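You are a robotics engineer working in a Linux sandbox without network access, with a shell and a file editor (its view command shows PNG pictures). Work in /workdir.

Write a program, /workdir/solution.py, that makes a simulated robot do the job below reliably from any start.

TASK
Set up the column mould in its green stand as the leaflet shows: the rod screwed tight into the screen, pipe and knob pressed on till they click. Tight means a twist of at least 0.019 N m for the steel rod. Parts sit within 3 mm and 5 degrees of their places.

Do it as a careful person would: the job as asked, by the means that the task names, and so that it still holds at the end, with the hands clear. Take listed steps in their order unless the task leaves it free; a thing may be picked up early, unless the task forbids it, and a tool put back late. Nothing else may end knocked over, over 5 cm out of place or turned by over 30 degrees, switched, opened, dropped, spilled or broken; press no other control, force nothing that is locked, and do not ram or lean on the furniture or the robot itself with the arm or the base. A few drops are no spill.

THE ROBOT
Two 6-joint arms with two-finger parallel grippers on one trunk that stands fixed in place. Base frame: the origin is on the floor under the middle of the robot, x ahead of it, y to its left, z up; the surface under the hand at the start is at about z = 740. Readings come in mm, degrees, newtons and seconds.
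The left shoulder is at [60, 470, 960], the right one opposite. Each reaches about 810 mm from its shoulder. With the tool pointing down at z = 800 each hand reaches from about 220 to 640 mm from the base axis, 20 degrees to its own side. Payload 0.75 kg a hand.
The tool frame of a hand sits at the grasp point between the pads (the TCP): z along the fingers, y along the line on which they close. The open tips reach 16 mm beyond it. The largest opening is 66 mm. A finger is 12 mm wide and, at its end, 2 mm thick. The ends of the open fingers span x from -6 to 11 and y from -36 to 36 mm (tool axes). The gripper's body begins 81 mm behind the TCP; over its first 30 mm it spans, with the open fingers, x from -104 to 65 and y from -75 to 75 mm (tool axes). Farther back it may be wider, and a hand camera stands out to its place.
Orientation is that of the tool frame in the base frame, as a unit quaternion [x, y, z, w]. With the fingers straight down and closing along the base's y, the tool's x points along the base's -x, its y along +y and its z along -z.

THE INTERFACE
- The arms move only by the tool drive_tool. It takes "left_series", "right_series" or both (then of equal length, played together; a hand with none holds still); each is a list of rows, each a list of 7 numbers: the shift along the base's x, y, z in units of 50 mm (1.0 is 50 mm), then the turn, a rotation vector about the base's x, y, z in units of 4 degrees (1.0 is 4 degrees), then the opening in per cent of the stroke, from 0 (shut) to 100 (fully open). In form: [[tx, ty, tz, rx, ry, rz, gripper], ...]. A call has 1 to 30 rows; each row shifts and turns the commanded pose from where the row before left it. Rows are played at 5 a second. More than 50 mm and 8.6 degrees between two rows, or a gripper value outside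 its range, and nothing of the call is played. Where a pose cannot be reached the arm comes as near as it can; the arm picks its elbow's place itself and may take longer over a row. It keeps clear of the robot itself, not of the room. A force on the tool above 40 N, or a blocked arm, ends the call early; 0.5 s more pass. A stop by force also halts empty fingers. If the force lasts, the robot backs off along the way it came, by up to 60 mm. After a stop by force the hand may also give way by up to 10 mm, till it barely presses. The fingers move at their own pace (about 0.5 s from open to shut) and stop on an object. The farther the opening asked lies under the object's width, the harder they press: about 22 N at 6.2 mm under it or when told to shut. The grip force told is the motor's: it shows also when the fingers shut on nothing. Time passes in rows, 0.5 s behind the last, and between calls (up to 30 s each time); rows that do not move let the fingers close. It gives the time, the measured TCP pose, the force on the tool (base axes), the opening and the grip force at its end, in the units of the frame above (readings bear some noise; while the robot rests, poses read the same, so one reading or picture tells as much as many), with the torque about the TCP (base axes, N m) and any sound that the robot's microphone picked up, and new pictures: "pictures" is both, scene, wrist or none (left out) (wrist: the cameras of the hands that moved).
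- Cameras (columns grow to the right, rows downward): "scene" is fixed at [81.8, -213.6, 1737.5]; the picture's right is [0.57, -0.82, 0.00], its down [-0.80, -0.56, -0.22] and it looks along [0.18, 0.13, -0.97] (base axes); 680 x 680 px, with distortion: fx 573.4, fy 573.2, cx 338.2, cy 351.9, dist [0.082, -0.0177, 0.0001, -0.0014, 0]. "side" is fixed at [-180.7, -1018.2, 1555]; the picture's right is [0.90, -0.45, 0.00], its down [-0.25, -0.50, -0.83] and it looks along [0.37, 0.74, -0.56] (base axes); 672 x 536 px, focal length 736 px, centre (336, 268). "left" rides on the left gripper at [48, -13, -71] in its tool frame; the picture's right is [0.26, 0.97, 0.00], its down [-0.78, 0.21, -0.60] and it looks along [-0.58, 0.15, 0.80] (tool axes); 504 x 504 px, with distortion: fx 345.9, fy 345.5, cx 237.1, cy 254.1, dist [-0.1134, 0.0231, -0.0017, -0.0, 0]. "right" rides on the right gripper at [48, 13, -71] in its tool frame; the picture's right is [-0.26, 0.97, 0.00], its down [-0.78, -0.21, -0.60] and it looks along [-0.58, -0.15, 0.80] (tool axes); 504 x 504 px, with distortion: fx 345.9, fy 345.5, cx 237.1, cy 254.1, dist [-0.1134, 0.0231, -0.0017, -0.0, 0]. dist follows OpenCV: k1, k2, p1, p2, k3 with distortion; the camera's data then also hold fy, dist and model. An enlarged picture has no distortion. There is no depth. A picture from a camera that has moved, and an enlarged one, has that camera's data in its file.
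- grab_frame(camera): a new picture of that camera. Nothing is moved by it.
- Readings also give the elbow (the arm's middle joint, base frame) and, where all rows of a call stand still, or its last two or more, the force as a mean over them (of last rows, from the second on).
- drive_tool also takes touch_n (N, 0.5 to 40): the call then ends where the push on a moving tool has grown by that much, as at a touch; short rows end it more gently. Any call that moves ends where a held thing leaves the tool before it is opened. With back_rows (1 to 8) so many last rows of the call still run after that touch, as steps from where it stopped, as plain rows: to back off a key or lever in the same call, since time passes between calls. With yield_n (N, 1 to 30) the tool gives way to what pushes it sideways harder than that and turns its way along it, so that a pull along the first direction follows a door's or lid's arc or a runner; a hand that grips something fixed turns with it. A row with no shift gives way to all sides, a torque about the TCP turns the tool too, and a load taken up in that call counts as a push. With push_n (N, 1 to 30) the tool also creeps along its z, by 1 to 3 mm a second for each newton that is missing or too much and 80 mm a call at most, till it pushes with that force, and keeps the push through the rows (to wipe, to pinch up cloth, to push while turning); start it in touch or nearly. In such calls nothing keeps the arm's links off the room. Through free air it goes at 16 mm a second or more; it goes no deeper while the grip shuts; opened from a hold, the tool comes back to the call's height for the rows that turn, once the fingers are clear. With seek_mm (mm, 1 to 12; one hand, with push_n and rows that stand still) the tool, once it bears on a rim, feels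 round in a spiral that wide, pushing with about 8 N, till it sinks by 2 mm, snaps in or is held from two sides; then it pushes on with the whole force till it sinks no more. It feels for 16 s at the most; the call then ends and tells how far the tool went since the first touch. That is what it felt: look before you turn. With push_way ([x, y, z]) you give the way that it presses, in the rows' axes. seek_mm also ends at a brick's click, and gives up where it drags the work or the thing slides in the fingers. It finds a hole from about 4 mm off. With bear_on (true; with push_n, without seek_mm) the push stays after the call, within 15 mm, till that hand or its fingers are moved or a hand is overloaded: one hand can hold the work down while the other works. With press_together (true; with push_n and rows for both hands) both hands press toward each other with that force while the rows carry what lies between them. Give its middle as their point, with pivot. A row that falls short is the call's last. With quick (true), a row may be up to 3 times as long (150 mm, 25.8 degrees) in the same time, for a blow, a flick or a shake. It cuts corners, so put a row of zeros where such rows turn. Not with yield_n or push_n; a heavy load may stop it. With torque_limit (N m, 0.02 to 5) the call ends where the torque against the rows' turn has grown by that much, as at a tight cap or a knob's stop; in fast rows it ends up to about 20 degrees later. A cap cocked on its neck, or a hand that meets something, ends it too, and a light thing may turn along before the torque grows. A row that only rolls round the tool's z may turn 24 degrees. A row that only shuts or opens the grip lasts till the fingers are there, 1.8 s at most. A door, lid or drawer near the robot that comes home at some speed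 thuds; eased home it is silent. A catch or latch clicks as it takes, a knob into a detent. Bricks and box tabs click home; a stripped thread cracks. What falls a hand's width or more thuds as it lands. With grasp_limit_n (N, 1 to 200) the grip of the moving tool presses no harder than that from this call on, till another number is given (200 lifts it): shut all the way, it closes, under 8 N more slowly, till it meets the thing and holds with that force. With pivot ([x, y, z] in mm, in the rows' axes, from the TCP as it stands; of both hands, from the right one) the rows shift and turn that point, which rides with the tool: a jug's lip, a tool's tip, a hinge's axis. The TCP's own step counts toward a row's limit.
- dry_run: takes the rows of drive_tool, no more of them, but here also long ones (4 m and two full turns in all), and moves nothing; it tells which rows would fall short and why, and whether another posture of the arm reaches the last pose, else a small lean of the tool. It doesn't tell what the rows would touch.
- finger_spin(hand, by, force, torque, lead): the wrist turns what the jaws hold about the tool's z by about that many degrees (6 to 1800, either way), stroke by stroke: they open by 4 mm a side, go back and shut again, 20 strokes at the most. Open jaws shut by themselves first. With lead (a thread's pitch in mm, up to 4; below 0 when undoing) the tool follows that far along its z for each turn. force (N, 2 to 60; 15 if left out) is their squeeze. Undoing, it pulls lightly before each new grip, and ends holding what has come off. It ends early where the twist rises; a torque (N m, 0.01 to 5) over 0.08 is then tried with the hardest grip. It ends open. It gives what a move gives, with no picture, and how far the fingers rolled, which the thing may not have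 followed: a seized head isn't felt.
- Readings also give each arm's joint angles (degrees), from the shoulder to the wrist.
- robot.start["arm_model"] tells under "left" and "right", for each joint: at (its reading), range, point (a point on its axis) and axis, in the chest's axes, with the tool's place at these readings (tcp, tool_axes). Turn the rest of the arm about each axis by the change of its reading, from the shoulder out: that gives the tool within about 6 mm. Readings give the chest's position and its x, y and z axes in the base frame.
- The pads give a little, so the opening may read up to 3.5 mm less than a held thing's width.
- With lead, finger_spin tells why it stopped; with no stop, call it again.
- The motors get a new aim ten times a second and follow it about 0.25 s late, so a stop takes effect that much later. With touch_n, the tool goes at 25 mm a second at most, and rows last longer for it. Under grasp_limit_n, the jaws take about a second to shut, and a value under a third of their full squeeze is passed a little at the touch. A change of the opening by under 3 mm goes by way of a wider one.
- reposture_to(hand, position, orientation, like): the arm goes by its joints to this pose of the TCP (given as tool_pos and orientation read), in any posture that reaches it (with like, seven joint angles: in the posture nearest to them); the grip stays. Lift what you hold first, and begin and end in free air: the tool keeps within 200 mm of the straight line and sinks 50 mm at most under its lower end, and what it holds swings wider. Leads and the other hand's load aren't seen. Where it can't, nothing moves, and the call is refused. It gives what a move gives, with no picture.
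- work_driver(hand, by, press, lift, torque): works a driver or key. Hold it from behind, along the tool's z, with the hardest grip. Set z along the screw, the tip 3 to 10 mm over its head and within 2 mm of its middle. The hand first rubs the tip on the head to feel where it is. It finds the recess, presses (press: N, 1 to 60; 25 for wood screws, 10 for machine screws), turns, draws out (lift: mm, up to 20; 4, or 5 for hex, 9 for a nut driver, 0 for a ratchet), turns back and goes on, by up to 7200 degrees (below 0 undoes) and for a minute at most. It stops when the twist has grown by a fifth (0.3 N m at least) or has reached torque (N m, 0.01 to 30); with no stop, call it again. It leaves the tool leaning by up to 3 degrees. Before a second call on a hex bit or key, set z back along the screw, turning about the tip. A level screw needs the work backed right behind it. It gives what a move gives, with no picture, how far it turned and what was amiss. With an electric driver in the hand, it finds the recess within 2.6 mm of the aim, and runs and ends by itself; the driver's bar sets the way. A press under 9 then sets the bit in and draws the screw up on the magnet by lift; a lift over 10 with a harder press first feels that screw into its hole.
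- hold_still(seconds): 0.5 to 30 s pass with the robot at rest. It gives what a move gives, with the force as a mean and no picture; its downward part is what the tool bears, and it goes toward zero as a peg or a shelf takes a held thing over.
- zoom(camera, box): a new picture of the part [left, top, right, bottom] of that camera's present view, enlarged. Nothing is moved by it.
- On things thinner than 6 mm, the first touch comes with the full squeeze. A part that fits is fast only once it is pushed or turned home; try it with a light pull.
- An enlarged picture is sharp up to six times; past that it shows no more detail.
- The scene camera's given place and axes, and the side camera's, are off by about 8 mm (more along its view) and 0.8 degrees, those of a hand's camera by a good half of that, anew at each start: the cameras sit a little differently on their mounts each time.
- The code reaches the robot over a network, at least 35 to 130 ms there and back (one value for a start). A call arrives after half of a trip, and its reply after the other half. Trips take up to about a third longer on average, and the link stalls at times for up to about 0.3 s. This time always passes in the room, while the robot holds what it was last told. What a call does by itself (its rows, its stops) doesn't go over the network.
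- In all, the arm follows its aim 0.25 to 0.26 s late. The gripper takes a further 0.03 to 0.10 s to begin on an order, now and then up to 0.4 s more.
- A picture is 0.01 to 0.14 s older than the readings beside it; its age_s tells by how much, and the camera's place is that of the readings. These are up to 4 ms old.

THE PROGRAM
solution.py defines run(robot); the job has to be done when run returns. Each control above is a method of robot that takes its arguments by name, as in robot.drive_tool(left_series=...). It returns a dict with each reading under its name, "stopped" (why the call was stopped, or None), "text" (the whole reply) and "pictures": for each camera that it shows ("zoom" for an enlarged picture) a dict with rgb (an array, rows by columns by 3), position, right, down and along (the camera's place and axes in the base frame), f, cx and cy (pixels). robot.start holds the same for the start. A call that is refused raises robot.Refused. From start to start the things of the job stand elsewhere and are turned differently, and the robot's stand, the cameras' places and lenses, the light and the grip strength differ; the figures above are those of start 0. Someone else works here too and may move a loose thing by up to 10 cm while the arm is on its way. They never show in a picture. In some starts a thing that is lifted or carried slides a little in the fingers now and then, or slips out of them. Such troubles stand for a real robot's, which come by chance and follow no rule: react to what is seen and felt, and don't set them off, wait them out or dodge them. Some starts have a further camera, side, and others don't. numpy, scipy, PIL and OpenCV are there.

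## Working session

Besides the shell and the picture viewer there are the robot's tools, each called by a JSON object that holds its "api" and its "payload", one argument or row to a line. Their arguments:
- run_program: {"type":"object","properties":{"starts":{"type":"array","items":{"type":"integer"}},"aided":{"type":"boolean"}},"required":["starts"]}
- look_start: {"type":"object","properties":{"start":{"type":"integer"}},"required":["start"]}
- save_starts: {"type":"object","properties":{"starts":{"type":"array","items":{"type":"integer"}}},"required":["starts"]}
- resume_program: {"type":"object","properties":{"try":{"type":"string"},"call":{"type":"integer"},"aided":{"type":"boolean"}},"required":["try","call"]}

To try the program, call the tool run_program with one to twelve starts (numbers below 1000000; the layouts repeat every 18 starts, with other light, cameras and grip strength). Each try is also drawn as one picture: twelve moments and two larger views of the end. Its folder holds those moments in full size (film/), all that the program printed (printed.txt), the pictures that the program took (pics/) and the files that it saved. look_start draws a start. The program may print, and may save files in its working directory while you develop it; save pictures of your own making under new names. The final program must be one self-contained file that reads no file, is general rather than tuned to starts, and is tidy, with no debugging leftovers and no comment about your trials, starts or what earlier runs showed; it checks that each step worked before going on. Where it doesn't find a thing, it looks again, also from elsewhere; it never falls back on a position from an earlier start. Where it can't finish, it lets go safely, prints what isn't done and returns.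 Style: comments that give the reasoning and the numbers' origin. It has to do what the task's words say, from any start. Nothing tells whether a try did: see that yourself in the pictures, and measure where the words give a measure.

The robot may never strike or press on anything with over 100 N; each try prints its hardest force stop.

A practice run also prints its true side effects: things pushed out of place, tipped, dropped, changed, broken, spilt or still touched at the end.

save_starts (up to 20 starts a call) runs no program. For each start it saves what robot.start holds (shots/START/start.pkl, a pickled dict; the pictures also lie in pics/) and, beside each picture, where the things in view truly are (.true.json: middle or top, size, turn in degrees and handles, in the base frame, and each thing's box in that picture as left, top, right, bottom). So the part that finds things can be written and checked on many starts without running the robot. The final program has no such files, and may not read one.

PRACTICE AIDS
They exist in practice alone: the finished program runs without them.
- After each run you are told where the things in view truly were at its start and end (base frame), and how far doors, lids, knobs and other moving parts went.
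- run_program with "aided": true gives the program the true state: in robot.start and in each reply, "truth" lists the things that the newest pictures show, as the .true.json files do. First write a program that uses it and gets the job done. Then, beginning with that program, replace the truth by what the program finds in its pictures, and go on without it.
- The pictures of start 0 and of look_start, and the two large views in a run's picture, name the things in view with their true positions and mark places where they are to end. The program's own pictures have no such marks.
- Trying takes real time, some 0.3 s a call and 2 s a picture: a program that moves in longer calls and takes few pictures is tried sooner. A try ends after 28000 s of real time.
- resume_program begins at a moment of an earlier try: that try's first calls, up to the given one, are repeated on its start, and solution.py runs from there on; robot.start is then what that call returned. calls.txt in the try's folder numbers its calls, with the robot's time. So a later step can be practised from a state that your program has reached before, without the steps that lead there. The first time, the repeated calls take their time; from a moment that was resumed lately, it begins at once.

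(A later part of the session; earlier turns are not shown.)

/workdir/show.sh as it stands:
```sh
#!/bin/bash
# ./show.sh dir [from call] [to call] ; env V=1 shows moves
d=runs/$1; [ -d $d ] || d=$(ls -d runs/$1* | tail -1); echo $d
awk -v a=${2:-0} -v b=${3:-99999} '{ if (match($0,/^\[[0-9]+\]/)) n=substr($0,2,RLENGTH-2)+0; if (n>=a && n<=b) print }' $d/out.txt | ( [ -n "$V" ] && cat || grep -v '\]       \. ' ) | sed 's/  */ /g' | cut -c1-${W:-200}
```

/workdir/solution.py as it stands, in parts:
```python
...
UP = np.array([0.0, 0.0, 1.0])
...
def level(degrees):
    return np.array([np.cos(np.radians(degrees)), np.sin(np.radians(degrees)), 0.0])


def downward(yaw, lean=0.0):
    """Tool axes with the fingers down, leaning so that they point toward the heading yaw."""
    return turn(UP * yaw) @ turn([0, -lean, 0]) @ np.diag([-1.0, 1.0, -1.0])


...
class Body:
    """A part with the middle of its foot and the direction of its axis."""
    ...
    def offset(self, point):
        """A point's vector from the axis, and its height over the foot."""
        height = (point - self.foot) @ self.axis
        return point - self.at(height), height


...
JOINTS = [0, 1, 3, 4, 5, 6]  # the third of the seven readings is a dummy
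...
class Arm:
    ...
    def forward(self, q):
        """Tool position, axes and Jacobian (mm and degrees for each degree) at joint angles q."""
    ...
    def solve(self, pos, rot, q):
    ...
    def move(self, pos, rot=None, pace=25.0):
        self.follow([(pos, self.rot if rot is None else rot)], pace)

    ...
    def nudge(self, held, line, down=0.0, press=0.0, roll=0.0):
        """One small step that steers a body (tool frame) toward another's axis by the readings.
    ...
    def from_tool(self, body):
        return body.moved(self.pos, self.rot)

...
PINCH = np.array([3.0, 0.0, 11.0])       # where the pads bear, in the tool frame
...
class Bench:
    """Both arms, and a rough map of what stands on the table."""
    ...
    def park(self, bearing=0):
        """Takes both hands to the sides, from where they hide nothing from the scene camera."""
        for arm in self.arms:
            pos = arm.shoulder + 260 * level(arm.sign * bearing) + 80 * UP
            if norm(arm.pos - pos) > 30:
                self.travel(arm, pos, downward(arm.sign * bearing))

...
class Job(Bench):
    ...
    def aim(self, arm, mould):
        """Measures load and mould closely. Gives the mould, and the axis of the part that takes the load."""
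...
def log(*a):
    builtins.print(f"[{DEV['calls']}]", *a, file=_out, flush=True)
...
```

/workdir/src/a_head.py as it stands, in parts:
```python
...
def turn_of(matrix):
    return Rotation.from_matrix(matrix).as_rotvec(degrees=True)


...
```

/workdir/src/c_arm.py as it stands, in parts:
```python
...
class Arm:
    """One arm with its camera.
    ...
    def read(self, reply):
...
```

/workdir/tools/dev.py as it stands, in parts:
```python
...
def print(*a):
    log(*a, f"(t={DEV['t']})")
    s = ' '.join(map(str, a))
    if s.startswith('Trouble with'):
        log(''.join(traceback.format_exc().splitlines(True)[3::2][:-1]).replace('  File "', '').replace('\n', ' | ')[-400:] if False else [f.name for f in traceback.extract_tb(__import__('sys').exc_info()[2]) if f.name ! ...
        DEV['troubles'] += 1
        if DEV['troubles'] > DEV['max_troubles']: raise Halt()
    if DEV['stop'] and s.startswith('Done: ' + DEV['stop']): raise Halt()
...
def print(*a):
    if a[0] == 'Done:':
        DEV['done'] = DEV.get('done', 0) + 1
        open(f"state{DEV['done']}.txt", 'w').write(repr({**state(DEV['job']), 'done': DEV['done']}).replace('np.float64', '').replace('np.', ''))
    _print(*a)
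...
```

```bash
cd /workdir; cat > exp/e1.py <<'E'
import pickle
def run(robot):
    B = Bench(robot); B.park(); arm = B.left; log = []
    drive = arm.drive
    def rec(aims):
        drive(aims); r = arm.reply
        log.append(dict(tag=TAG, aim=arm.aim.copy(), q=arm.q.copy(), lead=arm.lead.copy(), pos=arm.pos.copy(), rot=arm.rot.copy(), qr=np.array(r['left_joint angles'])[JOINTS], F=r['left_ft_force'], T=r['left_torque'], t=r['time']))
    arm.drive = rec
    p = arm.shoulder + 500 * level(15); p[2] = 900; rot = downward(15, 15)
    for TAG in ('open', 'open3', 'pos', 'tilt', 'still'):
        arm.move(p + UP * 20, rot); arm.move(p, rot)
        held = Body('cup', PINCH, rot.T @ UP); line = arm.from_tool(held); line = Body('cup', line.foot, UP)
        for i in range(24):
            cp, cr, _ = arm.forward(arm.aim)
            if TAG == 'open': arm.drive([arm.solve(cp - UP * 3, cr, arm.aim)])
            if TAG == 'open3': arm.drive([arm.solve(cp - UP * k, cr, arm.aim) for k in (1, 2, 3, 3, 3)])
            if TAG == 'pos': arm.drive([arm.solve(cp - UP * 3 - 0.5 * line.offset(arm.from_tool(held).foot)[0], cr, arm.aim)])
            if TAG == 'tilt': arm.nudge(held, line, 3)
            if TAG == 'still' and i < 12: arm.drive([arm.aim])
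    pickle.dump((robot.start['arm_model'], robot.start['chest position'], log), open('log.pkl', 'wb'))
E
cat src/[a-e]_*.py exp/e1.py > solution.py
```

```text
(no output)
```

{"api": "run_program", "payload": {
  "starts": [16,1],
  "aided": true
}}

```text
start 16: the program ran to its end; ended at 137 s after 125 calls; force stops 0; side effects: none; picture: runs/036_start16/film.png
truly, at the start (base frame, mm): iron stand middle [359.0, -23.0, 752.0], turned -81.0 degrees; end cup middle [270.0, 114.0, 753.0], turned 130.0 degrees; flower screen middle [391.0, 122.0, 751.0], turned -98.0 degrees; rod guide middle [395.0, -340.0, 750.0], turned 106.0 degrees; pouring collar middle [352.0, 241.0, 760.0], turned 177.0 degrees; steel rod middle [410.0, -169.0, 843.0], turned -85.0 degrees; mould pipe middle [471.0, 111.0, 795.0], turned -31.0 degrees; pull knob middle [484.0, -38.0, 751.0], turned -9.0 degrees; rod holder middle [410.0, -169.0, 764.0], turned -85.0 degrees; column mould leaflet middle [699.0, -103.0, 873.0], turned -94.0 degrees
truly, at the end (base frame, mm): iron stand middle [359.0, -23.0, 752.0], turned -81.0 degrees; end cup middle [270.0, 114.0, 753.0], turned 130.0 degrees; flower screen middle [391.0, 122.0, 751.0], turned -98.0 degrees; rod guide middle [395.0, -340.0, 750.0], turned 106.0 degrees; pouring collar middle [352.0, 241.0, 760.0], turned 177.0 degrees; steel rod middle [410.0, -169.0, 843.0], turned -85.0 degrees; mould pipe middle [471.0, 111.0, 795.0], turned -31.0 degrees; pull knob middle [484.0, -38.0, 751.0], turned -9.0 degrees; rod holder middle [410.0, -169.0, 764.0], turned -85.0 degrees

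start 1: the program ran to its end; ended at 135 s after 125 calls; force stops 0; side effects: none; picture: runs/036_start1/film.png
truly, at the start (base frame, mm): iron stand middle [478.0, -4.0, 752.0], turned 169.0 degrees; end cup middle [258.0, 116.0, 753.0], turned -80.0 degrees; flower screen middle [454.0, 143.0, 751.0], turned 154.0 degrees; rod guide middle [282.0, -155.0, 750.0], turned 98.0 degrees; pouring collar middle [324.0, -20.0, 760.0], turned 128.0 degrees; steel rod middle [402.0, -166.0, 843.0], turned -64.0 degrees; mould pipe middle [519.0, 241.0, 795.0], turned -150.0 degrees; pull knob middle [303.0, -290.0, 751.0], turned -174.0 degrees; rod holder middle [402.0, -166.0, 764.0], turned -64.0 degrees
truly, at the end (base frame, mm): iron stand middle [478.0, -4.0, 752.0], turned 169.0 degrees; end cup middle [258.0, 116.0, 753.0], turned -80.0 degrees; flower screen middle [454.0, 143.0, 751.0], turned 154.0 degrees; rod guide middle [282.0, -155.0, 750.0], turned 98.0 degrees; pouring collar middle [324.0, -20.0, 760.0], turned 128.0 degrees; steel rod middle [402.0, -166.0, 843.0], turned -64.0 degrees; mould pipe middle [519.0, 241.0, 795.0], turned -150.0 degrees; pull knob middle [303.0, -290.0, 751.0], turned -174.0 degrees; rod holder middle [402.0, -166.0, 764.0], turned -64.0 degrees
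```

```bash
cd /workdir; cat > exp/c2.py <<'E'
import pickle, sys, numpy as np
exec(''.join(open(f'src/{n}.py').read() for n in ('a_head','b_vision','c_arm')))
np.set_printoptions(precision=2, suppress=True, linewidth=200, floatmode='fixed', sign=' ')
model, chest, log = pickle.load(open(f'runs/{sys.argv[1]}/log.pkl','rb'))
class R: start = {**pickle.load(open('shots/15/start.pkl','rb')), 'arm_model': model, 'chest position': chest}
arm = Arm(R, 'left'); A = np.array([level(15), level(105), UP])
for i,d in enumerate(log):
    if d['tag'] in sys.argv[2:]:
        p, r, J = arm.forward(d['aim'])
        print(d['tag'], 'aim-q', (d['aim'] - d['q'])[:5], 'lead', d['lead'][:5], 'dp', A @ (d['pos'] - p), 'dr', (A @ turn_of(d['rot'] @ r.T))[:2], 'p', (A @ (d['pos'] - arm.shoulder))[:2])
E
python3 exp/c2.py 036_start16 open still
```

```text
open aim-q [-0.01  0.70 -1.21 -0.86  0.07] lead [-0.06  0.87 -0.18 -0.01 -0.13] dp [-5.61 -2.49 -0.74] dr [-0.58  0.44] p [493.57  -5.22]
open aim-q [ 0.09  0.55 -0.83 -0.93 -0.55] lead [-0.09  0.94 -0.18  0.08 -0.11] dp [-5.75 -1.77 -0.43] dr [-0.62  0.83] p [ 499.04    1.28]
open aim-q [ 0.16  0.61 -0.47 -0.99 -0.61] lead [-0.10  0.96 -0.04  0.07 -0.10] dp [-3.97 -1.32  2.07] dr [-0.68  0.48] p [ 500.81    1.74]
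open aim-q [ 0.19  0.55 -0.28 -1.07 -0.41] lead [ 0.03  0.81  0.08 -0.00 -0.10] dp [-2.30 -1.25  2.87] dr [-0.72  0.14] p [ 502.49    1.81]
open aim-q [ 0.21  0.71 -0.28 -1.16 -0.11] lead [ 0.01  1.02  0.23 -0.04 -0.11] dp [-1.06 -1.27  4.57] dr [-0.78 -0.33] p [ 503.73    1.79]
open aim-q [ 0.21  0.56  0.02 -1.14 -0.36] lead [-0.09  0.66  0.15 -0.07 -0.12] dp [-0.43 -1.23  4.67] dr [-0.76 -0.21] p [ 504.36    1.82]
open aim-q [ 0.17  0.76 -0.23 -1.01 -0.18] lead [-0.02  0.90  0.21 -0.07 -0.12] dp [-0.94 -1.20  5.17] dr [-0.66 -0.34] p [ 503.85    1.86]
open aim-q [ 0.14  0.62 -0.03 -1.01 -0.25] lead [-0.08  1.06  0.23 -0.07 -0.11] dp [-0.17 -1.40  5.07] dr [-0.66 -0.34] p [ 504.62    1.65]
open aim-q [ 0.17  0.71 -0.12 -1.03 -0.25] lead [-0.06  0.93  0.23 -0.05 -0.13] dp [-0.53 -1.20  5.37] dr [-0.66 -0.34] p [ 504.26    1.85]
open aim-q [ 0.16  0.83 -0.21 -1.03 -0.28] lead [ 0.05  0.89  0.19 -0.04 -0.12] dp [-0.96 -1.29  5.87] dr [-0.66 -0.34] p [ 503.82    1.76]
open aim-q [ 0.15  0.69 -0.14 -1.04 -0.21] lead [ 0.02  0.92  0.21 -0.07 -0.13] dp [-0.46 -1.33  5.07] dr [-0.66 -0.34] p [ 504.33    1.73]
open aim-q [ 0.17  0.84 -0.31 -1.05 -0.19] lead [ 0.02  1.01  0.22 -0.07 -0.11] dp [-1.13 -1.15  5.47] dr [-0.66 -0.34] p [ 503.66    1.91]
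open aim-q [ 0.17  0.72 -0.20 -1.06 -0.18] lead [-0.05  1.15  0.24 -0.06 -0.12] dp [-0.62 -1.18  5.07] dr [-0.66 -0.34] p [ 504.16    1.88]
open aim-q [ 0.19  0.63 -0.15 -1.05 -0.25] lead [-0.02  0.93  0.21 -0.04 -0.13] dp [-0.67 -0.96  4.47] dr [-0.65 -0.23] p [ 504.12    2.10]
open aim-q [ 0.19  0.68 -0.19 -1.08 -0.14] lead [-0.03  0.91  0.19 -0.08 -0.12] dp [-0.47 -1.01  4.77] dr [-0.66 -0.34] p [ 504.31    2.04]
open aim-q [ 0.22  0.69 -0.18 -1.10 -0.17] lead [ 0.12  1.02  0.21 -0.06 -0.13] dp [-0.42 -0.82  4.97] dr [-0.66 -0.34] p [ 504.36    2.24]
open aim-q [ 0.20  0.80 -0.22 -1.10 -0.23] lead [ 0.01  0.74  0.18 -0.06 -0.12] dp [-0.67 -0.96  5.57] dr [-0.66 -0.34] p [ 504.12    2.10]
open aim-q [ 0.18  0.69 -0.16 -1.08 -0.29] lead [-0.01  0.84  0.19 -0.08 -0.11] dp [-0.69 -1.06  4.87] dr [-0.65 -0.23] p [ 504.09    2.00]
open aim-q [ 0.19  0.74 -0.32 -1.12 -0.07] lead [-0.04  0.90  0.20 -0.07 -0.11] dp [-0.79 -1.03  4.67] dr [-0.66 -0.34] p [ 504.00    2.02]
open aim-q [ 0.23  0.71 -0.20 -1.14 -0.16] lead [-0.06  1.04  0.21 -0.07 -0.11] dp [-0.40 -0.72  4.97] dr [-0.66 -0.34] p [ 504.39    2.33]
open aim-q [ 0.21  0.70 -0.12 -1.14 -0.23] lead [ 0.02  0.98  0.20 -0.06 -0.11] dp [-0.13 -0.90  5.27] dr [-0.66 -0.34] p [ 504.65    2.16]
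open aim-q [ 0.20  0.75 -0.34 -1.15 -0.06] lead [-0.10  1.05  0.22 -0.09 -0.12] dp [-0.76 -0.93  4.67] dr [-0.66 -0.34] p [ 504.02    2.12]
open aim-q [ 0.22  0.73 -0.19 -1.17 -0.19] lead [-0.07  0.83  0.18 -0.07 -0.12] dp [-0.30 -0.75  5.17] dr [-0.66 -0.34] p [ 504.49    2.31]
open aim-q [ 0.21  0.79 -0.35 -1.15 -0.21] lead [-0.04  0.98  0.18 -0.07 -0.11] dp [-1.15 -0.83  4.87] dr [-0.65 -0.23] p [ 503.64    2.22]
open aim-q [ 0.23  0.84 -0.38 -1.19 -0.12] lead [-0.06  0.79  0.18 -0.08 -0.12] dp [-0.91 -0.69  5.27] dr [-0.66 -0.34] p [ 503.88    2.37]
open aim-q [ 0.21  0.79 -0.29 -1.19 -0.16] lead [-0.08  1.14  0.21 -0.04 -0.11] dp [-0.55 -0.89  5.27] dr [-0.66 -0.34] p [ 504.24    2.17]
still aim-q [ 0.11 -1.28 -1.20 -1.03  0.34] lead [-0.04 -1.43 -0.27  0.03  0.13] dp [ -5.73  -1.97 -17.95] dr [-0.68  2.14] p [ 499.12    0.43]
still aim-q [ 0.19  0.88 -0.24 -0.91 -0.14] lead [ 0.11  1.06  0.23 -0.05 -0.13] dp [-0.87 -0.81  6.14] dr [-0.63 -0.48] p [ 501.48    0.73]
still aim-q [ 0.20  0.87 -0.38 -0.92 -0.00] lead [ 0.03  0.93  0.19 -0.08 -0.12] dp [-1.16 -0.74  5.44] dr [-0.63 -0.48] p [ 501.19    0.81]
still aim-q [ 0.19  0.83 -0.36 -0.90 -0.10] lead [ 0.14  0.78  0.19 -0.05 -0.11] dp [-1.38 -0.78  5.14] dr [-0.62 -0.37] p [ 500.97    0.77]
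still aim-q [ 0.17  0.83 -0.42 -0.89 -0.03] lead [ 0.05  0.74  0.15 -0.04 -0.11] dp [-1.52 -0.95  4.84] dr [-0.62 -0.37] p [ 500.82    0.60]
still aim-q [ 0.16  0.83 -0.48 -0.89  0.03] lead [ 0.07  0.87  0.15 -0.08 -0.10] dp [-1.65 -1.02  4.54] dr [-0.62 -0.37] p [ 500.70    0.53]
still aim-q [ 0.15  0.84 -0.53 -0.88  0.07] lead [ 0.05  0.90  0.15 -0.09 -0.11] dp [-1.77 -1.09  4.34] dr [-0.62 -0.37] p [ 500.58    0.46]
still aim-q [ 0.15  0.85 -0.67 -0.88  0.19] lead [ 0.07  0.84  0.13 -0.06 -0.10] dp [-2.08 -1.11  3.84] dr [-0.62 -0.37] p [ 500.26    0.44]
still aim-q [ 0.14  0.86 -0.72 -0.88  0.23] lead [ 0.05  0.84  0.13 -0.05 -0.09] dp [-2.21 -1.18  3.64] dr [-0.62 -0.37] p [ 500.14    0.37]
still aim-q [ 0.14  0.86 -0.76 -0.88  0.27] lead [ 0.10  0.51  0.08 -0.04 -0.08] dp [-2.30 -1.15  3.44] dr [-0.62 -0.37] p [ 500.04    0.39]
still aim-q [ 0.07  0.73 -0.53 -0.69 -0.03] lead [ 0.10  0.79  0.12 -0.05 -0.07] dp [-2.23 -1.28  3.34] dr [-0.46 -0.16] p [ 500.11    0.27]
still aim-q [ 0.06  0.74 -0.59 -0.69  0.01] lead [ 0.09  0.65  0.08 -0.08 -0.07] dp [-2.36 -1.35  3.14] dr [-0.46 -0.16] p [ 499.99    0.20]
still aim-q [ 0.06  0.72 -0.60 -0.69  0.04] lead [ 0.10  0.54  0.07 -0.07 -0.07] dp [-2.36 -1.35  2.94] dr [-0.46 -0.16] p [ 499.99    0.20]
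still aim-q [ 0.05  0.74 -0.65 -0.69  0.07] lead [ 0.18  0.51  0.06 -0.04 -0.07] dp [-2.48 -1.42  2.84] dr [-0.46 -0.16] p [ 499.87    0.13]
```

```bash
cd /workdir; python3 exp/c2.py 036_start16 open3 pos tilt | sed 's/aim-q \[[^]]*\] //' | cut -c1-140;  python3 exp/c2.py 036_start1 open pos tilt | sed 's/aim-q.* dr//' | awk '{printf "%s%s", $0, (NR%3?" | ":"\n")}'
```

```text
open3 lead [ 0.05 -1.35 -0.23 -0.06  0.11] dp [ -4.70   0.75 -18.44] dr [-0.76  2.03] p [ 499.42    1.18]
open3 lead [ 0.10  0.91  0.18  0.02 -0.06] dp [ 0.17  1.44  4.00] dr [-0.59 -0.38] p [ 501.80    0.02]
open3 lead [ 0.11  1.00  0.21  0.03 -0.12] dp [-0.73  1.17  4.40] dr [-0.59 -0.38] p [500.90  -0.25]
open3 lead [ 0.00  0.74  0.14  0.02 -0.08] dp [-0.22  1.13  4.30] dr [-0.69 -0.36] p [501.41  -0.28]
open3 lead [ 0.10  0.87  0.18  0.02 -0.12] dp [-0.40  0.87  5.10] dr [-0.59 -0.49] p [501.24  -0.55]
open3 lead [ 0.09  0.90  0.21 -0.00 -0.12] dp [-0.67  0.63  4.50] dr [-0.69 -0.36] p [500.97  -0.79]
open3 lead [ 0.02  1.12  0.23  0.03 -0.13] dp [-0.67  0.63  5.30] dr [-0.69 -0.36] p [500.97  -0.79]
open3 lead [ 0.06  0.89  0.21  0.02 -0.13] dp [-1.01  0.52  4.90] dr [-0.67 -0.35] p [500.62  -0.90]
open3 lead [ 0.08  0.73  0.17  0.03 -0.12] dp [-0.69  0.53  4.90] dr [-0.67 -0.35] p [500.94  -0.88]
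open3 lead [ 0.02  1.03  0.21  0.04 -0.12] dp [-0.65  0.32  5.10] dr [-0.67 -0.35] p [500.99  -1.10]
open3 lead [ 0.12  0.87  0.20  0.00 -0.12] dp [-0.67  0.22  4.60] dr [-0.67 -0.35] p [500.96  -1.20]
open3 lead [-0.09  0.92  0.21 -0.01 -0.13] dp [-0.45  0.26  4.90] dr [-0.67 -0.35] p [501.18  -1.15]
open3 lead [-0.01  0.83  0.17  0.00 -0.12] dp [-0.96  0.30  4.70] dr [-0.67 -0.35] p [500.67  -1.12]
open3 lead [-0.01  0.96  0.21  0.02 -0.12] dp [-0.77  0.24  5.00] dr [-0.67 -0.35] p [500.86  -1.17]
open3 lead [-0.01  0.86  0.19 -0.02 -0.12] dp [-0.38  0.14  4.90] dr [-0.67 -0.37] p [501.25  -1.28]
open3 lead [ 0.12  0.81  0.13 -0.00 -0.10] dp [-0.77  0.24  4.70] dr [-0.67 -0.35] p [500.86  -1.17]
open3 lead [ 0.04  1.00  0.19 -0.04 -0.11] dp [-0.48  0.17  4.90] dr [-0.67 -0.35] p [501.15  -1.25]
open3 lead [-0.05  0.71  0.17 -0.04 -0.12] dp [-0.55  0.29  4.80] dr [-0.67 -0.35] p [501.08  -1.13]
open3 lead [-0.03  0.90  0.20 -0.02 -0.12] dp [-0.72  0.03  4.90] dr [-0.67 -0.35] p [500.91  -1.39]
open3 lead [ 0.05  0.91  0.18 -0.02 -0.11] dp [-0.60  0.10  4.70] dr [-0.67 -0.35] p [501.03  -1.32]
open3 lead [-0.11  1.01  0.20 -0.03 -0.14] dp [-0.51  0.07  5.20] dr [-0.67 -0.35] p [501.13  -1.35]
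open3 lead [ 0.01  0.81  0.18 -0.01 -0.13] dp [-0.63  0.00  5.40] dr [-0.67 -0.35] p [501.00  -1.42]
open3 lead [ 0.03  0.87  0.18 -0.02 -0.12] dp [-0.53 -0.03  5.20] dr [-0.67 -0.35] p [501.10  -1.44]
open3 lead [-0.08  0.91  0.20  0.02 -0.12] dp [-0.38  0.14  5.30] dr [-0.67 -0.37] p [501.25  -1.28]
open3 lead [ 0.13  0.90  0.17 -0.01 -0.13] dp [-0.53 -0.03  5.10] dr [-0.66 -0.35] p [501.10  -1.44]
open3 lead [ 0.01  0.84  0.18 -0.02 -0.13] dp [-0.24 -0.10  5.30] dr [-0.66 -0.35] p [501.39  -1.52]
pos lead [-0.05 -1.51 -0.26  0.13  0.12] dp [ -5.31  -1.52 -17.90] dr [-0.57  2.33] p [ 498.19    0.06]
pos lead [-0.00  0.94  0.19  0.07 -0.12] dp [ 0.11 -1.28  4.32] dr [-0.78 -0.35] p [ 501.86    0.63]
pos lead [-0.11  0.81  0.18  0.08 -0.11] dp [-0.06 -1.13  4.72] dr [-0.78 -0.35] p [ 501.70    0.78]
pos lead [ 0.01  0.86  0.21  0.09 -0.12] dp [-0.58 -1.15  4.62] dr [-0.78 -0.35] p [ 501.26    0.69]
pos lead [-0.04  0.76  0.18  0.09 -0.12] dp [-0.35 -1.05  5.22] dr [-0.78 -0.35] p [ 501.79    0.75]
pos lead [ 0.02  0.85  0.20  0.06 -0.13] dp [-0.02 -0.78  5.22] dr [-0.78 -0.35] p [ 502.16    0.96]
pos lead [ 0.01  0.89  0.20  0.02 -0.12] dp [-0.69 -0.60  5.12] dr [-0.78 -0.35] p [ 501.34    0.98]
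pos lead [-0.05  0.92  0.20  0.02 -0.12] dp [-0.82 -0.67  4.82] dr [-0.78 -0.35] p [ 501.48    0.73]
pos lead [-0.01  0.78  0.18  0.04 -0.12] dp [-0.55 -0.43  5.32] dr [-0.78 -0.35] p [ 501.94    0.92]
pos lead [-0.06  0.72  0.19  0.02 -0.12] dp [-0.44 -0.41  4.82] dr [-0.78 -0.35] p [ 502.01    0.80]
pos lead [ 0.00  0.82  0.21  0.04 -0.13] dp [-0.41 -0.52  5.32] dr [-0.78 -0.35] p [ 501.96    0.60]
pos lead [-0.05  0.91  0.15  0.04 -0.11] dp [-1.09 -0.54  4.72] dr [-0.78 -0.35] p [ 501.23    0.59]
pos lead [ 0.02  1.11  0.23  0.01 -0.12] dp [-0.73 -0.33  5.12] dr [-0.78 -0.35] p [ 501.92    0.82]
pos lead [-0.05  1.01  0.21  0.01 -0.11] dp [-0.60 -0.26  5.02] dr [-0.78 -0.35] p [ 502.01    0.80]
pos lead [ 0.04  0.95  0.22  0.03 -0.12] dp [-0.21 -0.16  5.82] dr [-0.80 -0.46] p [ 502.33    0.82]
pos lead [ 0.07  0.84  0.19  0.02 -0.13] dp [-0.34 -0.28  5.72] dr [-0.78 -0.35] p [ 501.96    0.60]
pos lead [-0.08  0.90  0.21  0.03 -0.12] dp [-0.60 -0.31  5.12] dr [-0.78 -0.35] p [ 501.64    0.58]
pos lead [-0.09  0.87  0.21  0.02 -0.12] dp [-0.78 -0.21  4.62] dr [-0.78 -0.35] p [ 501.57    0.71]
pos lead [ 0.02  1.01  0.22  0.01 -0.11] dp [-1.00 -0.05  5.02] dr [-0.78 -0.35] p [ 501.50    0.83]
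pos lead [-0.00  0.85  0.20  0.03 -0.12] dp [-1.08  0.02  5.52] dr [-0.78 -0.35] p [ 501.60    0.80]
pos lead [-0.04  1.03  0.21  0.02 -0.12] dp [-1.17 -0.11  5.12] dr [-0.78 -0.35] p [ 501.64    0.58]
pos lead [ 0.02  0.98  0.23  0.03 -0.13] dp [-1.13  0.04  5.02] dr [-0.78 -0.35] p [ 501.79    0.75]
pos lead [ 0.06  0.87  0.20  0.02 -0.14] dp [-0.88  0.02  5.12] dr [-0.78 -0.35] p [ 502.08    0.67]
pos lead [ 0.02  1.02  0.21  0.02 -0.12] dp [-0.74  0.14  4.82] dr [-0.78 -0.35] p [ 502.11    0.77]
pos lead [ 0.13  0.98  0.23  0.02 -0.11] dp [-0.67  0.02  5.32] dr [-0.78 -0.35] p [ 502.06    0.58]
pos lead [-0.10  0.91  0.18  0.00 -0.12] dp [-1.30 -0.02  4.82] dr [-0.78 -0.35] p [ 501.33    0.57]
tilt lead [ 0.15 -1.59 -0.30 -0.03  0.12] dp [ -4.97   0.15 -19.15] dr [-0.86  2.31] p [ 499.49    0.65]
tilt lead [ 0.06  0.77  0.12  0.05 -0.07] dp [-2.30 -0.97  4.85] dr [-0.61 -0.29] p [498.94  -1.38]
tilt lead [ 0.00  1.01  0.12  0.10 -0.11] dp [-2.80 -1.02  4.56] dr [-0.53  0.02] p [498.41  -1.45]
tilt lead [-0.03  0.85  0.21  0.04 -0.12] dp [-1.75 -0.87  5.67] dr [-0.51 -0.10] p [499.70  -1.27]
tilt lead [-0.02  0.88  0.17  0.05 -0.12] dp [-0.74 -0.97  5.17] dr [-0.45 -0.02] p [500.28  -1.43]
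tilt lead [-0.04  0.63  0.20  0.06 -0.11] dp [-1.30 -1.88  3.96] dr [-0.73 -0.25] p [499.00  -2.33]
tilt lead [-0.06  0.92  0.20  0.06 -0.12] dp [-1.04 -1.68  4.76] dr [-0.67 -0.40] p [499.18  -1.65]
tilt lead [-0.25  0.79  0.19  0.06 -0.12] dp [-0.55 -1.80  5.17] dr [-0.67 -0.32] p [499.50  -1.63]
tilt lead [-0.13  0.98  0.22  0.03 -0.12] dp [-0.69 -1.79  4.97] dr [-0.69 -0.46] p [499.01  -1.51]
tilt lead [-0.07  0.90  0.22  0.06 -0.11] dp [-0.59 -1.85  4.67] dr [-0.70 -0.50] p [499.01  -1.51]
tilt lead [-0.13  0.76  0.20  0.06 -0.13] dp [-1.10 -1.85  5.38] dr [-0.72 -0.55] p [498.41  -1.45]
tilt lead [-0.07  1.00  0.21  0.06 -0.12] dp [-1.78 -0.92  4.89] dr [-0.70 -0.46] p [497.94  -0.49]
tilt lead [ 0.04  0.96  0.14  0.08 -0.13] dp [-2.00 -0.43  3.91] dr [-0.81 -0.35] p [498.16  -0.45]
tilt lead [ 0.02  0.98  0.23  0.07 -0.12] dp [-1.39 -0.21  5.12] dr [-0.76 -0.58] p [499.12  -0.71]
tilt lead [-0.01  0.75  0.11  0.07 -0.10] dp [-1.99  0.03  4.54] dr [-0.50 -0.30] p [498.37  -0.82]
tilt lead [ 0.05  0.92  0.21  0.07 -0.12] dp [-1.65  0.17  4.85] dr [-0.45 -0.26] p [498.95  -0.97]
tilt lead [ 0.03  0.86  0.16  0.06 -0.14] dp [-1.46  0.15  5.26] dr [-0.39 -0.23] p [499.09  -1.22]
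tilt lead [ 0.15  0.92  0.19  0.07 -0.12] dp [-1.17  0.10  5.17] dr [-0.46 -0.29] p [499.26  -1.36]
tilt lead [ 0.13  0.90  0.20  0.05 -0.12] dp [-0.81  0.28  4.88] dr [-0.43 -0.28] p [499.41  -1.20]
tilt lead [ 0.05  0.87  0.19  0.06 -0.11] dp [-0.77  0.24  5.68] dr [-0.41 -0.26] p [499.16  -1.34]
tilt lead [ 0.07  0.89  0.20  0.06 -0.12] dp [-0.94  0.16  4.89] dr [-0.38 -0.25] p [498.82  -1.45]
tilt lead [-0.02  1.09  0.23  0.07 -0.12] dp [-1.04  0.15  5.89] dr [-0.36 -0.24] p [498.72  -1.43]
tilt lead [ 0.06  1.07  0.23  0.07 -0.13] dp [-0.80  0.06  5.50] dr [-0.33 -0.23] p [499.01  -1.51]
tilt lead [ 0.04  1.06  0.22  0.07 -0.11] dp [-0.43 -0.49  5.81] dr [-0.45 -0.31] p [499.30  -2.00]
tilt lead [-0.06  0.82  0.19  0.06 -0.11] dp [-1.33 -0.80  5.31] dr [-0.46 -0.32] p [498.16  -2.00]
tilt lead [-0.02  0.98  0.15  0.09 -0.13] dp [-1.83 -0.96  4.83] dr [-0.44 -0.11] p [497.99  -1.85]
open  [-0.49  0.26] p [493.63  -2.65] | open  [-0.54  0.00] p [ 501.75    1.38] | open  [-0.43 -0.14] p [ 502.85    1.61]
open  [-0.47 -0.48] p [ 504.18    1.56] | open  [-0.36 -0.49] p [ 504.77    1.82] | open  [-0.36 -0.49] p [ 504.09    1.59]
open  [-0.36 -0.49] p [ 504.24    1.75] | open  [-0.36 -0.49] p [ 503.67    1.59] | open  [-0.36 -0.49] p [ 503.99    1.61]
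open  [-0.36 -0.49] p [ 503.48    1.65] | open  [-0.36 -0.49] p [ 503.12    1.85] | open  [-0.36 -0.49] p [ 503.29    1.70]
open  [-0.36 -0.49] p [ 503.70    1.69] | open  [-0.36 -0.49] p [ 502.95    1.58] | open  [-0.36 -0.49] p [ 503.24    1.50]
open  [-0.36 -0.49] p [ 503.46    1.55] | open  [-0.36 -0.49] p [ 503.65    1.50] | open  [-0.36 -0.49] p [ 503.51    1.74]
open  [-0.36 -0.49] p [ 503.36    1.57] | open  [-0.36 -0.49] p [ 503.66    1.91] | open  [-0.36 -0.49] p [ 504.21    1.66]
open  [-0.36 -0.49] p [ 503.04    1.56] | open  [-0.46 -0.37] p [ 502.97    1.68] | open  [-0.36 -0.49] p [ 503.33    1.48]
open  [-0.36 -0.49] p [ 503.58    1.62] | open  [-0.36 -0.49] p [ 503.84    1.45] | pos  [-0.61  2.50] p [ 498.30    0.86]
pos  [-0.64 -0.39] p [ 502.58    1.37] | pos  [-0.63 -0.39] p [ 501.73    1.29] | pos  [-0.63 -0.39] p [ 502.46    1.30]
pos  [-0.53 -0.41] p [ 502.04    1.31] | pos  [-0.53 -0.41] p [ 502.39    1.42] | pos  [-0.53 -0.41] p [ 502.42    0.79]
pos  [-0.54 -0.52] p [ 502.98    0.54] | pos  [-0.54 -0.52] p [ 503.29    0.56] | pos  [-0.53 -0.41] p [ 501.75    0.97]
pos  [-0.51 -0.29] p [ 502.03    0.48] | pos  [-0.51 -0.29] p [ 503.00    0.63] | pos  [-0.53 -0.41] p [ 502.93    0.76]
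pos  [-0.53 -0.41] p [ 503.02    1.87] | pos  [-0.53 -0.41] p [ 503.24    1.92] | pos  [-0.54 -0.52] p [ 502.66    1.66]
pos  [-0.54 -0.52] p [ 501.94    2.06] | pos  [-0.53 -0.41] p [ 502.24    1.67] | pos  [-0.53 -0.41] p [ 502.30    1.86]
pos  [-0.53 -0.41] p [ 502.90    1.80] | pos  [-0.53 -0.41] p [ 502.37    1.74] | pos  [-0.53 -0.41] p [ 502.37    1.74]
pos  [-0.53 -0.41] p [ 502.92    1.49] | pos  [-0.53 -0.41] p [ 502.67    0.93] | pos  [-0.53 -0.41] p [ 501.94    0.92]
pos  [-0.53 -0.41] p [ 502.30    0.72] | tilt  [-0.52  2.42] p [ 499.35    0.89] | tilt  [-0.30 -0.41] p [500.74  -0.10]
tilt  [-0.24 -0.32] p [500.61  -0.59] | tilt  [-0.20 -0.43] p [501.26  -0.45] | tilt  [-0.15 -0.45] p [500.92  -0.57]
tilt  [-0.10 -0.48] p [500.29  -0.61] | tilt  [-0.41 -0.57] p [500.50  -1.38] | tilt  [-0.45 -0.61] p [500.78  -0.32]
tilt  [-0.47 -0.54] p [500.49  -0.24] | tilt  [-0.56 -0.08] p [499.40  -0.06] | tilt  [-0.64 -0.20] p [ 501.15    0.30]
tilt  [-0.49 -0.52] p [ 502.08    0.26] | tilt  [-0.50 -0.57] p [ 501.25    0.28] | tilt  [-0.51 -0.61] p [ 500.70    0.53]
tilt  [-0.52 -0.65] p [ 500.86    0.38] | tilt  [-0.52 -0.70] p [ 501.14    0.62] | tilt  [-0.54 -0.74] p [ 500.12    0.68]
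tilt  [-0.61 -0.32] p [ 499.26    0.19] | tilt  [-0.68  0.23] p [ 498.34    0.23] | tilt  [-0.48 -0.53] p [ 501.89    0.73]
tilt  [-0.49 -0.71] p [ 501.39    0.03] | tilt  [-0.48 -0.79] p [501.78  -0.07] | tilt  [-0.36 -0.41] p [ 501.08    0.01]
tilt  [-0.32 -0.37] p [501.00  -0.28] | tilt  [-0.18 -0.46] p [500.74  -0.10] | tilt  [-0.20 -0.22] p [500.20  -0.17]
```

```bash
cd /workdir; ls -l --time-style=full-iso runs/036_start16 runs/036_start1 | awk '{print substr($7,1,8), $9}' | tr '\n' ' '; echo; for r in 009_start0 010_start0 011_start0 015_start15 016_start15 021_start15 022_start15 033_start6 034_start6; do echo $r $(ls -l --time-style=full-iso runs/$r | grep -v 1970 | awk 'NR>1{print substr($7,1,8)}' | sort | sed -n '1p;$p') $(tail -1 runs/$r/calls.txt); done; uptime
```

```text
    00:00:00 calls.txt 21:43:08 film 00:00:00 film.png 21:42:41 log.pkl 21:38:30 pics 21:38:30 printed.txt 21:38:29 solution.py       00:00:00 calls.txt 21:43:11 film 00:00:00 film.png 21:42:42 log.pkl 21:38:32 pics 21:38:32 printed.txt 21:38:32 solution.py 
009_start0 16:13:22 16:16:13 135 145.6 s drive_tool
010_start0 16:18:16 16:20:23 107 131.5 s hold_still
011_start0 16:21:13 16:25:01 186 197.9 s drive_tool
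015_start15 16:48:12 16:50:38 163 126.1 s drive_tool
016_start15 16:53:11 16:56:13 163 159.5 s drive_tool
021_start15 17:14:37 17:16:04 18 80.5 s hold_still
022_start15 17:18:00 17:19:17 33 87.5 s drive_tool
033_start6 20:14:36 20:17:11 42 75.4 s grab_frame
034_start6 20:20:21 20:25:46 81 120.8 s grab_frame
 21:45:02 up  6:20,  0 users,  load average: 0.10, 0.04, 0.00
```

```bash
cd /workdir; V=1 W=190 ./show.sh 035_start16 358 425 | sed 's/rod miss//; s/ w [0-9.]* |/ |/'
```

```text
runs/035_start16
[358] survey stand bias [-6.9 -6.6] {'holder': [-2, 2], 'stand': [2, 1], 'pipe': [-3, 0], 'guide': [-1, 5], 'collar': [-1, -2], 'knob': [-3, 1]}
[359] . move right [ 311. -364.8 1026.1] err [-0.3 -0.4 -1.9] 0.4 F [-9. -4.7 -3.8]
[360] . move right [ 296.1 -201.8 1009.2] err [-1.8 2.8 -2.8] 0.3 F [-7.8 -9.6 -3.6]
[361] . move right [285.3 -43.9 989.5] err [ 0.8 0.9 -6.5] 0.7 F [ -8. -16. -6.4]
[362] . move right [285. -44. 990.2] err [ 0.5 0.8 -5.8] 0.7 F [ 2. 3.3 -5. ]
[363] fit mould to rod [277.9 -54. 742.4] tilt [0.8 1.2] q 0.88 n 283 moved [-5.3 -6.6 2.4] | stand [281.0, -48.0] z740.0 t0 y-74.0
[363] skew right [ 0.1 0.5 -0. ]
[373] . move right [278.4 -50.6 976.1] err [-0.2 0.1 -5. ] 0.6 F [10. 18.1 3.4]
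[374] fit rod [281.6 -48.9 780. ] tilt [0.1 0.2] q 0.95 n 221 moved [0.2 0. 2.8] | rod [282.0, -48.0] z779.0 t0 y-171.0
[375] .  [-0.8 -0.4] h 183.4 tilt 0.2 push -10.0 F [ 8.3 16.4 3.2] Tz -0.02 | rod [282.0, -48.0] z779.0 t0 y-171.0
[376] .  [-1.1 -0.5] h 179.7 tilt 0.2 push -10.1 F [ 8.3 15.4 2.5] Tz 0.01 | rod [282.0, -48.0] z779.0 t0 y-171.0
[377] .  [-1.2 -0. ] h 179.7 tilt 0.3 push -7.3 F [ 5. 11.2 3. ] Tz -0.05 | rod [282.0, -48.0] z779.0 t0 y-171.0
[378] .  [-1.1 -0.1] h 178.6 tilt 0.3 push -6.5 F [3.9 8.6 2.5] Tz -0.02 | rod [282.0, -48.0] z779.0 t0 y-171.0
[379] .  [-1.1 -0.1] h 178.6 tilt 0.3 push -3.9 F [-2.3 -2.4 -0.4] Tz -0.01 | rod [282.0, -48.0] z779.0 t0 y-171.0
[380] .  [-0.5 -0.4] h 178.2 tilt 0.4 push -1.6 F [0.7 1.3 3.9] Tz -0.01 | rod [282.0, -48.0] z779.0 t0 y-171.0
[381] .  [-0.7 -0.9] h 173.8 tilt 0.3 push -2.5 F [ -6.1 -12.4 -3.6] Tz 0.03 | rod [282.0, -48.0] z779.0 t0 y-171.0
[382] .  [-0.1 -0.2] h 173.4 tilt 0.1 push 0.9 F [0.5 2. 6.6] Tz -0.05 | rod [282.0, -48.0] z779.0 t0 y-171.0
[383] .  [-0.1 -0.3] h 168.3 tilt 0.4 push -1.0 F [-1.8 -3.5 2.2] Tz 0.0 | rod [282.0, -48.0] z779.0 t0 y-171.0
[384] .  [0.2 0.2] h 166.0 tilt 0.3 push -0.3 F [0.6 2.2 5.5] Tz -0.04 | rod [282.0, -48.0] z779.0 t0 y-171.0
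[385] .  [ 0.1 -0.3] h 162.2 tilt 0.3 push 0.8 F [0.8 3.2 7. ] Tz 0.02 | rod [282.0, -48.0] z779.0 t0 y-171.0
[386] .  [-0.3 -0.6] h 158.2 tilt 0.3 push 0.4 F [0.6 1.3 5.8] Tz 0.0 | rod [282.0, -48.0] z779.0 t0 y-171.0
[387] .  [ 0.1 -0. ] h 154.7 tilt 0.3 push 0.4 F [0.3 2.7 6.3] Tz -0.02 | rod [282.0, -48.0] z779.0 t0 y-171.0
[387] feed rod to 155: 154.7 miss [ 0.1 -0. ] push 0.4 | rod [282.0, -48.0] z779.0 t0 y-171.0
[388] grip right 0 -> 7.1
[389] .  [0.6 0.1] h 155.9 tilt 2.0 push 1.7 F [ 3. 9.4 10.3] Tz -0.04 | rod [283.0, -48.0] z779.0 t0 y-171.0
[390] .  [0.9 0.2] h 155.9 tilt 1.6 push 3.9 F [0. 1.3 9.2] Tz -0.02 | rod [283.0, -48.0] z779.0 t0 y-171.0
[390] feed rod to 143: 155.9 miss [0.9 0.2] push 3.9 | rod [283.0, -48.0] z779.0 t0 y-171.0
[391] .  [ 0.2 -1.1] h 156.0 tilt 1.1 push 3.3 F [ -7. -13.2 2.3] Tz 0.06 | rod [282.0, -49.0] z779.0 t0 y151.0; screen [283.0, -49.0] z758.0 t0 y-104.0
[392] .  [ 0.3 -0.6] h 155.7 tilt 1.0 push 4.3 F [ -5.7 -12.4 3.8] Tz 0.11 | rod [282.0, -50.0] z779.0 t0 y113.0; screen [283.0, -49.0] z758.0 t0 y-104.0
[393] .  [-0. -1.3] h 155.6 tilt 0.8 push 4.6 F [ -6.2 -13.4 3.7] Tz 0.03 | rod [282.0, -50.0] z779.0 t0 y74.0; screen [282.0, -50.0] z757.0 t0 y-104.0
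[394] .  [1.2 0.5] h 155.5 tilt 0.6 push 4.2 F [ 1.7 3.7 10.5] Tz 0.05 | rod [282.0, -49.0] z779.0 t0 y36.0; screen [282.0, -49.0] z757.0 t0 y-105.0
[395] .  [1.4 1.8] h 155.2 tilt 0.3 push 4.2 F [ 6.9 10.1 13.6] Tz 0.03 | rod [281.0, -48.0] z778.0 t1 y-3.0; screen [281.0, -49.0] z757.0 t1 y-105.0
[396] .  [0.9 0.9] h 155.1 tilt 0.5 push 4.1 F [ 7.4 12.2 14.4] Tz 0.01 | rod [281.0, -48.0] z778.0 t0 y-42.0; screen [281.0, -48.0] z757.0 t0 y-106.0
[397] .  [0.8 0.8] h 154.7 tilt 0.3 push 3.3 F [ 6.9 11.4 13.2] Tz 0.02 | rod [281.0, -47.0] z778.0 t0 y-82.0; screen [281.0, -48.0] z757.0 t0 y-106.0
[398] .  [-0.3 0.3] h 154.6 tilt 0.3 push 4.0 F [ 7.3 11.2 14. ] Tz 0.0 | rod [281.0, -47.0] z778.0 t0 y-121.0; screen [281.0, -47.0] z757.0 t0 y-106.0
[398] twists [0.039] (t=505.4)
[399] . move right [280.4 -51.2 943. ] err [-0.7 -0.6 0.2] 0.1 F [-2.2 -3.3 0.1]
[400] grip right 27 -> 27.3
[401] . move right [279.8 -52.4 950. ] err [-0.4 -0.6 -3.9] 0.5 F [-0.7 0.3 -7.8]
[404] fit rod [281. -48.7 779.5] tilt [0.1 0.3] q 0.96 n 224 moved [-0.6 -0.8 2.3] | rod [281.0, -48.0] z779.0 t0 y-121.0
[405] .  [ 1.6 -0.2] h 166.4 tilt 0.4 push -8.2 F [ 7.1 10.9 2. ] Tz -0.1 | rod [281.0, -48.0] z779.0 t0 y-121.0
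[406] .  [ 1.7 -0.5] h 164.7 tilt 0.5 push -6.6 F [5.1 8.3 2.2] Tz -0.01 | rod [281.0, -48.0] z779.0 t0 y-121.0
[407] .  [ 0.6 -0.9] h 162.8 tilt 0.5 push -5.7 F [2.6 3.8 1. ] Tz -0.01 | rod [281.0, -48.0] z779.0 t0 y-121.0
[408] .  [-0.1 -0.4] h 162.5 tilt 0.4 push -3.3 F [-0.4 -2.3 0.6] Tz 0.01 | rod [281.0, -48.0] z779.0 t0 y-121.0
[409] .  [-0.3 -0.4] h 162.1 tilt 0.3 push -0.9 F [-0.3 -0.7 3.6] Tz 0.04 | rod [281.0, -48.0] z779.0 t0 y-121.0
[410] .  [-0.6 -0.7] h 158.3 tilt 0.0 push -0.7 F [-0.2 -3.6 2.8] Tz 0.0 | rod [281.0, -48.0] z779.0 t0 y-121.0
[411] .  [-0.7 -0.5] h 155.5 tilt 0.3 push 0.7 F [-0.3 -1.7 4.9] Tz -0.04 | rod [281.0, -48.0] z779.0 t0 y-121.0
[411] feed rod to 155: 155.5 miss [-0.7 -0.5] push 0.7 | rod [281.0, -48.0] z779.0 t0 y-121.0
[412] grip right 0 -> 7.0
[413] .  [0. 0.1] h 157.3 tilt 0.9 push 2.6 F [-1.2 -2.5 6.3] Tz -0.01 | rod [281.0, -48.0] z778.0 t0 y-121.0
[414] .  [1.4 2.2] h 157.2 tilt 0.1 push 5.8 F [ 6. 10.6 15.4] Tz 0.02 | rod [282.0, -46.0] z778.0 t1 y-121.0
[414] feed rod to 143: 157.2 miss [1.4 2.2] push 5.8 | rod [282.0, -46.0] z778.0 t1 y-121.0
[415] .  [0.9 1.1] h 157.0 tilt 0.3 push 1.8 F [2.1 2.1 7.8] Tz 0.0 | rod [282.0, -48.0] z778.0 t0 y-159.0; screen [282.0, -47.0] z757.0 t0 y-106.0
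[416] .  [-1. -0.7] h 157.1 tilt 0.2 push 4.9 F [-2.9 -6.2 7.1] Tz 0.01 | rod [281.0, -49.0] z778.0 t1 y162.0; screen [281.0, -48.0] z757.0 t1 y-107.0
[417] .  [-1.2 -0.6] h 157.0 tilt 0.3 push 1.4 F [ -5.7 -11.1 1.4] Tz 0.03 | rod [280.0, -50.0] z778.0 t1 y123.0; screen [281.0, -48.0] z757.0 t1 y-107.0
[418] .  [-0.3 -0.2] h 156.6 tilt 0.3 push 5.9 F [-1.8 -4.1 9. ] Tz 0.04 | rod [280.0, -50.0] z778.0 t1 y84.0; screen [281.0, -49.0] z757.0 t1 y-107.0
[419] .  [-0.4 0.7] h 156.7 tilt 0.3 push 3.9 F [-4.9 -7.2 5.4] Tz 0.03 | rod [279.0, -49.0] z778.0 t1 y46.0; screen [281.0, -48.0] z757.0 t1 y-108.0
[420] .  [0.7 1.6] h 156.2 tilt 0.4 push 3.0 F [1.2 2.9 9. ] Tz 0.02 | rod [280.0, -47.0] z777.0 t1 y7.0; screen [281.0, -48.0] z757.0 t1 y-108.0
[421] .  [1.1 1.1] h 156.1 tilt 0.4 push 4.8 F [ 5.7 10.4 14.2] Tz 0.02 | rod [280.0, -47.0] z777.0 t0 y-32.0; screen [281.0, -47.0] z757.0 t0 y-108.0
[422] .  [1.4 0.1] h 155.8 tilt 0.5 push 4.1 F [ 7.9 12.4 14.6] Tz 0.07 | rod [281.0, -47.0] z777.0 t0 y-71.0; screen [281.0, -47.0] z757.0 t0 y-109.0
[422] twists [0.039, 0.028] (t=541.3)
[423] . move right [281.3 -51.9 944.3] err [-0.5 -0.6 0.3] 0.3 F [1.9 3.3 3.5]
[424] grip right 27 -> 27.1
[425] . move right [280.6 -54.2 948.7] err [-0.6 -2.1 -8. ] 0.7 F [ 1.1 -0.6 -8.1]
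```

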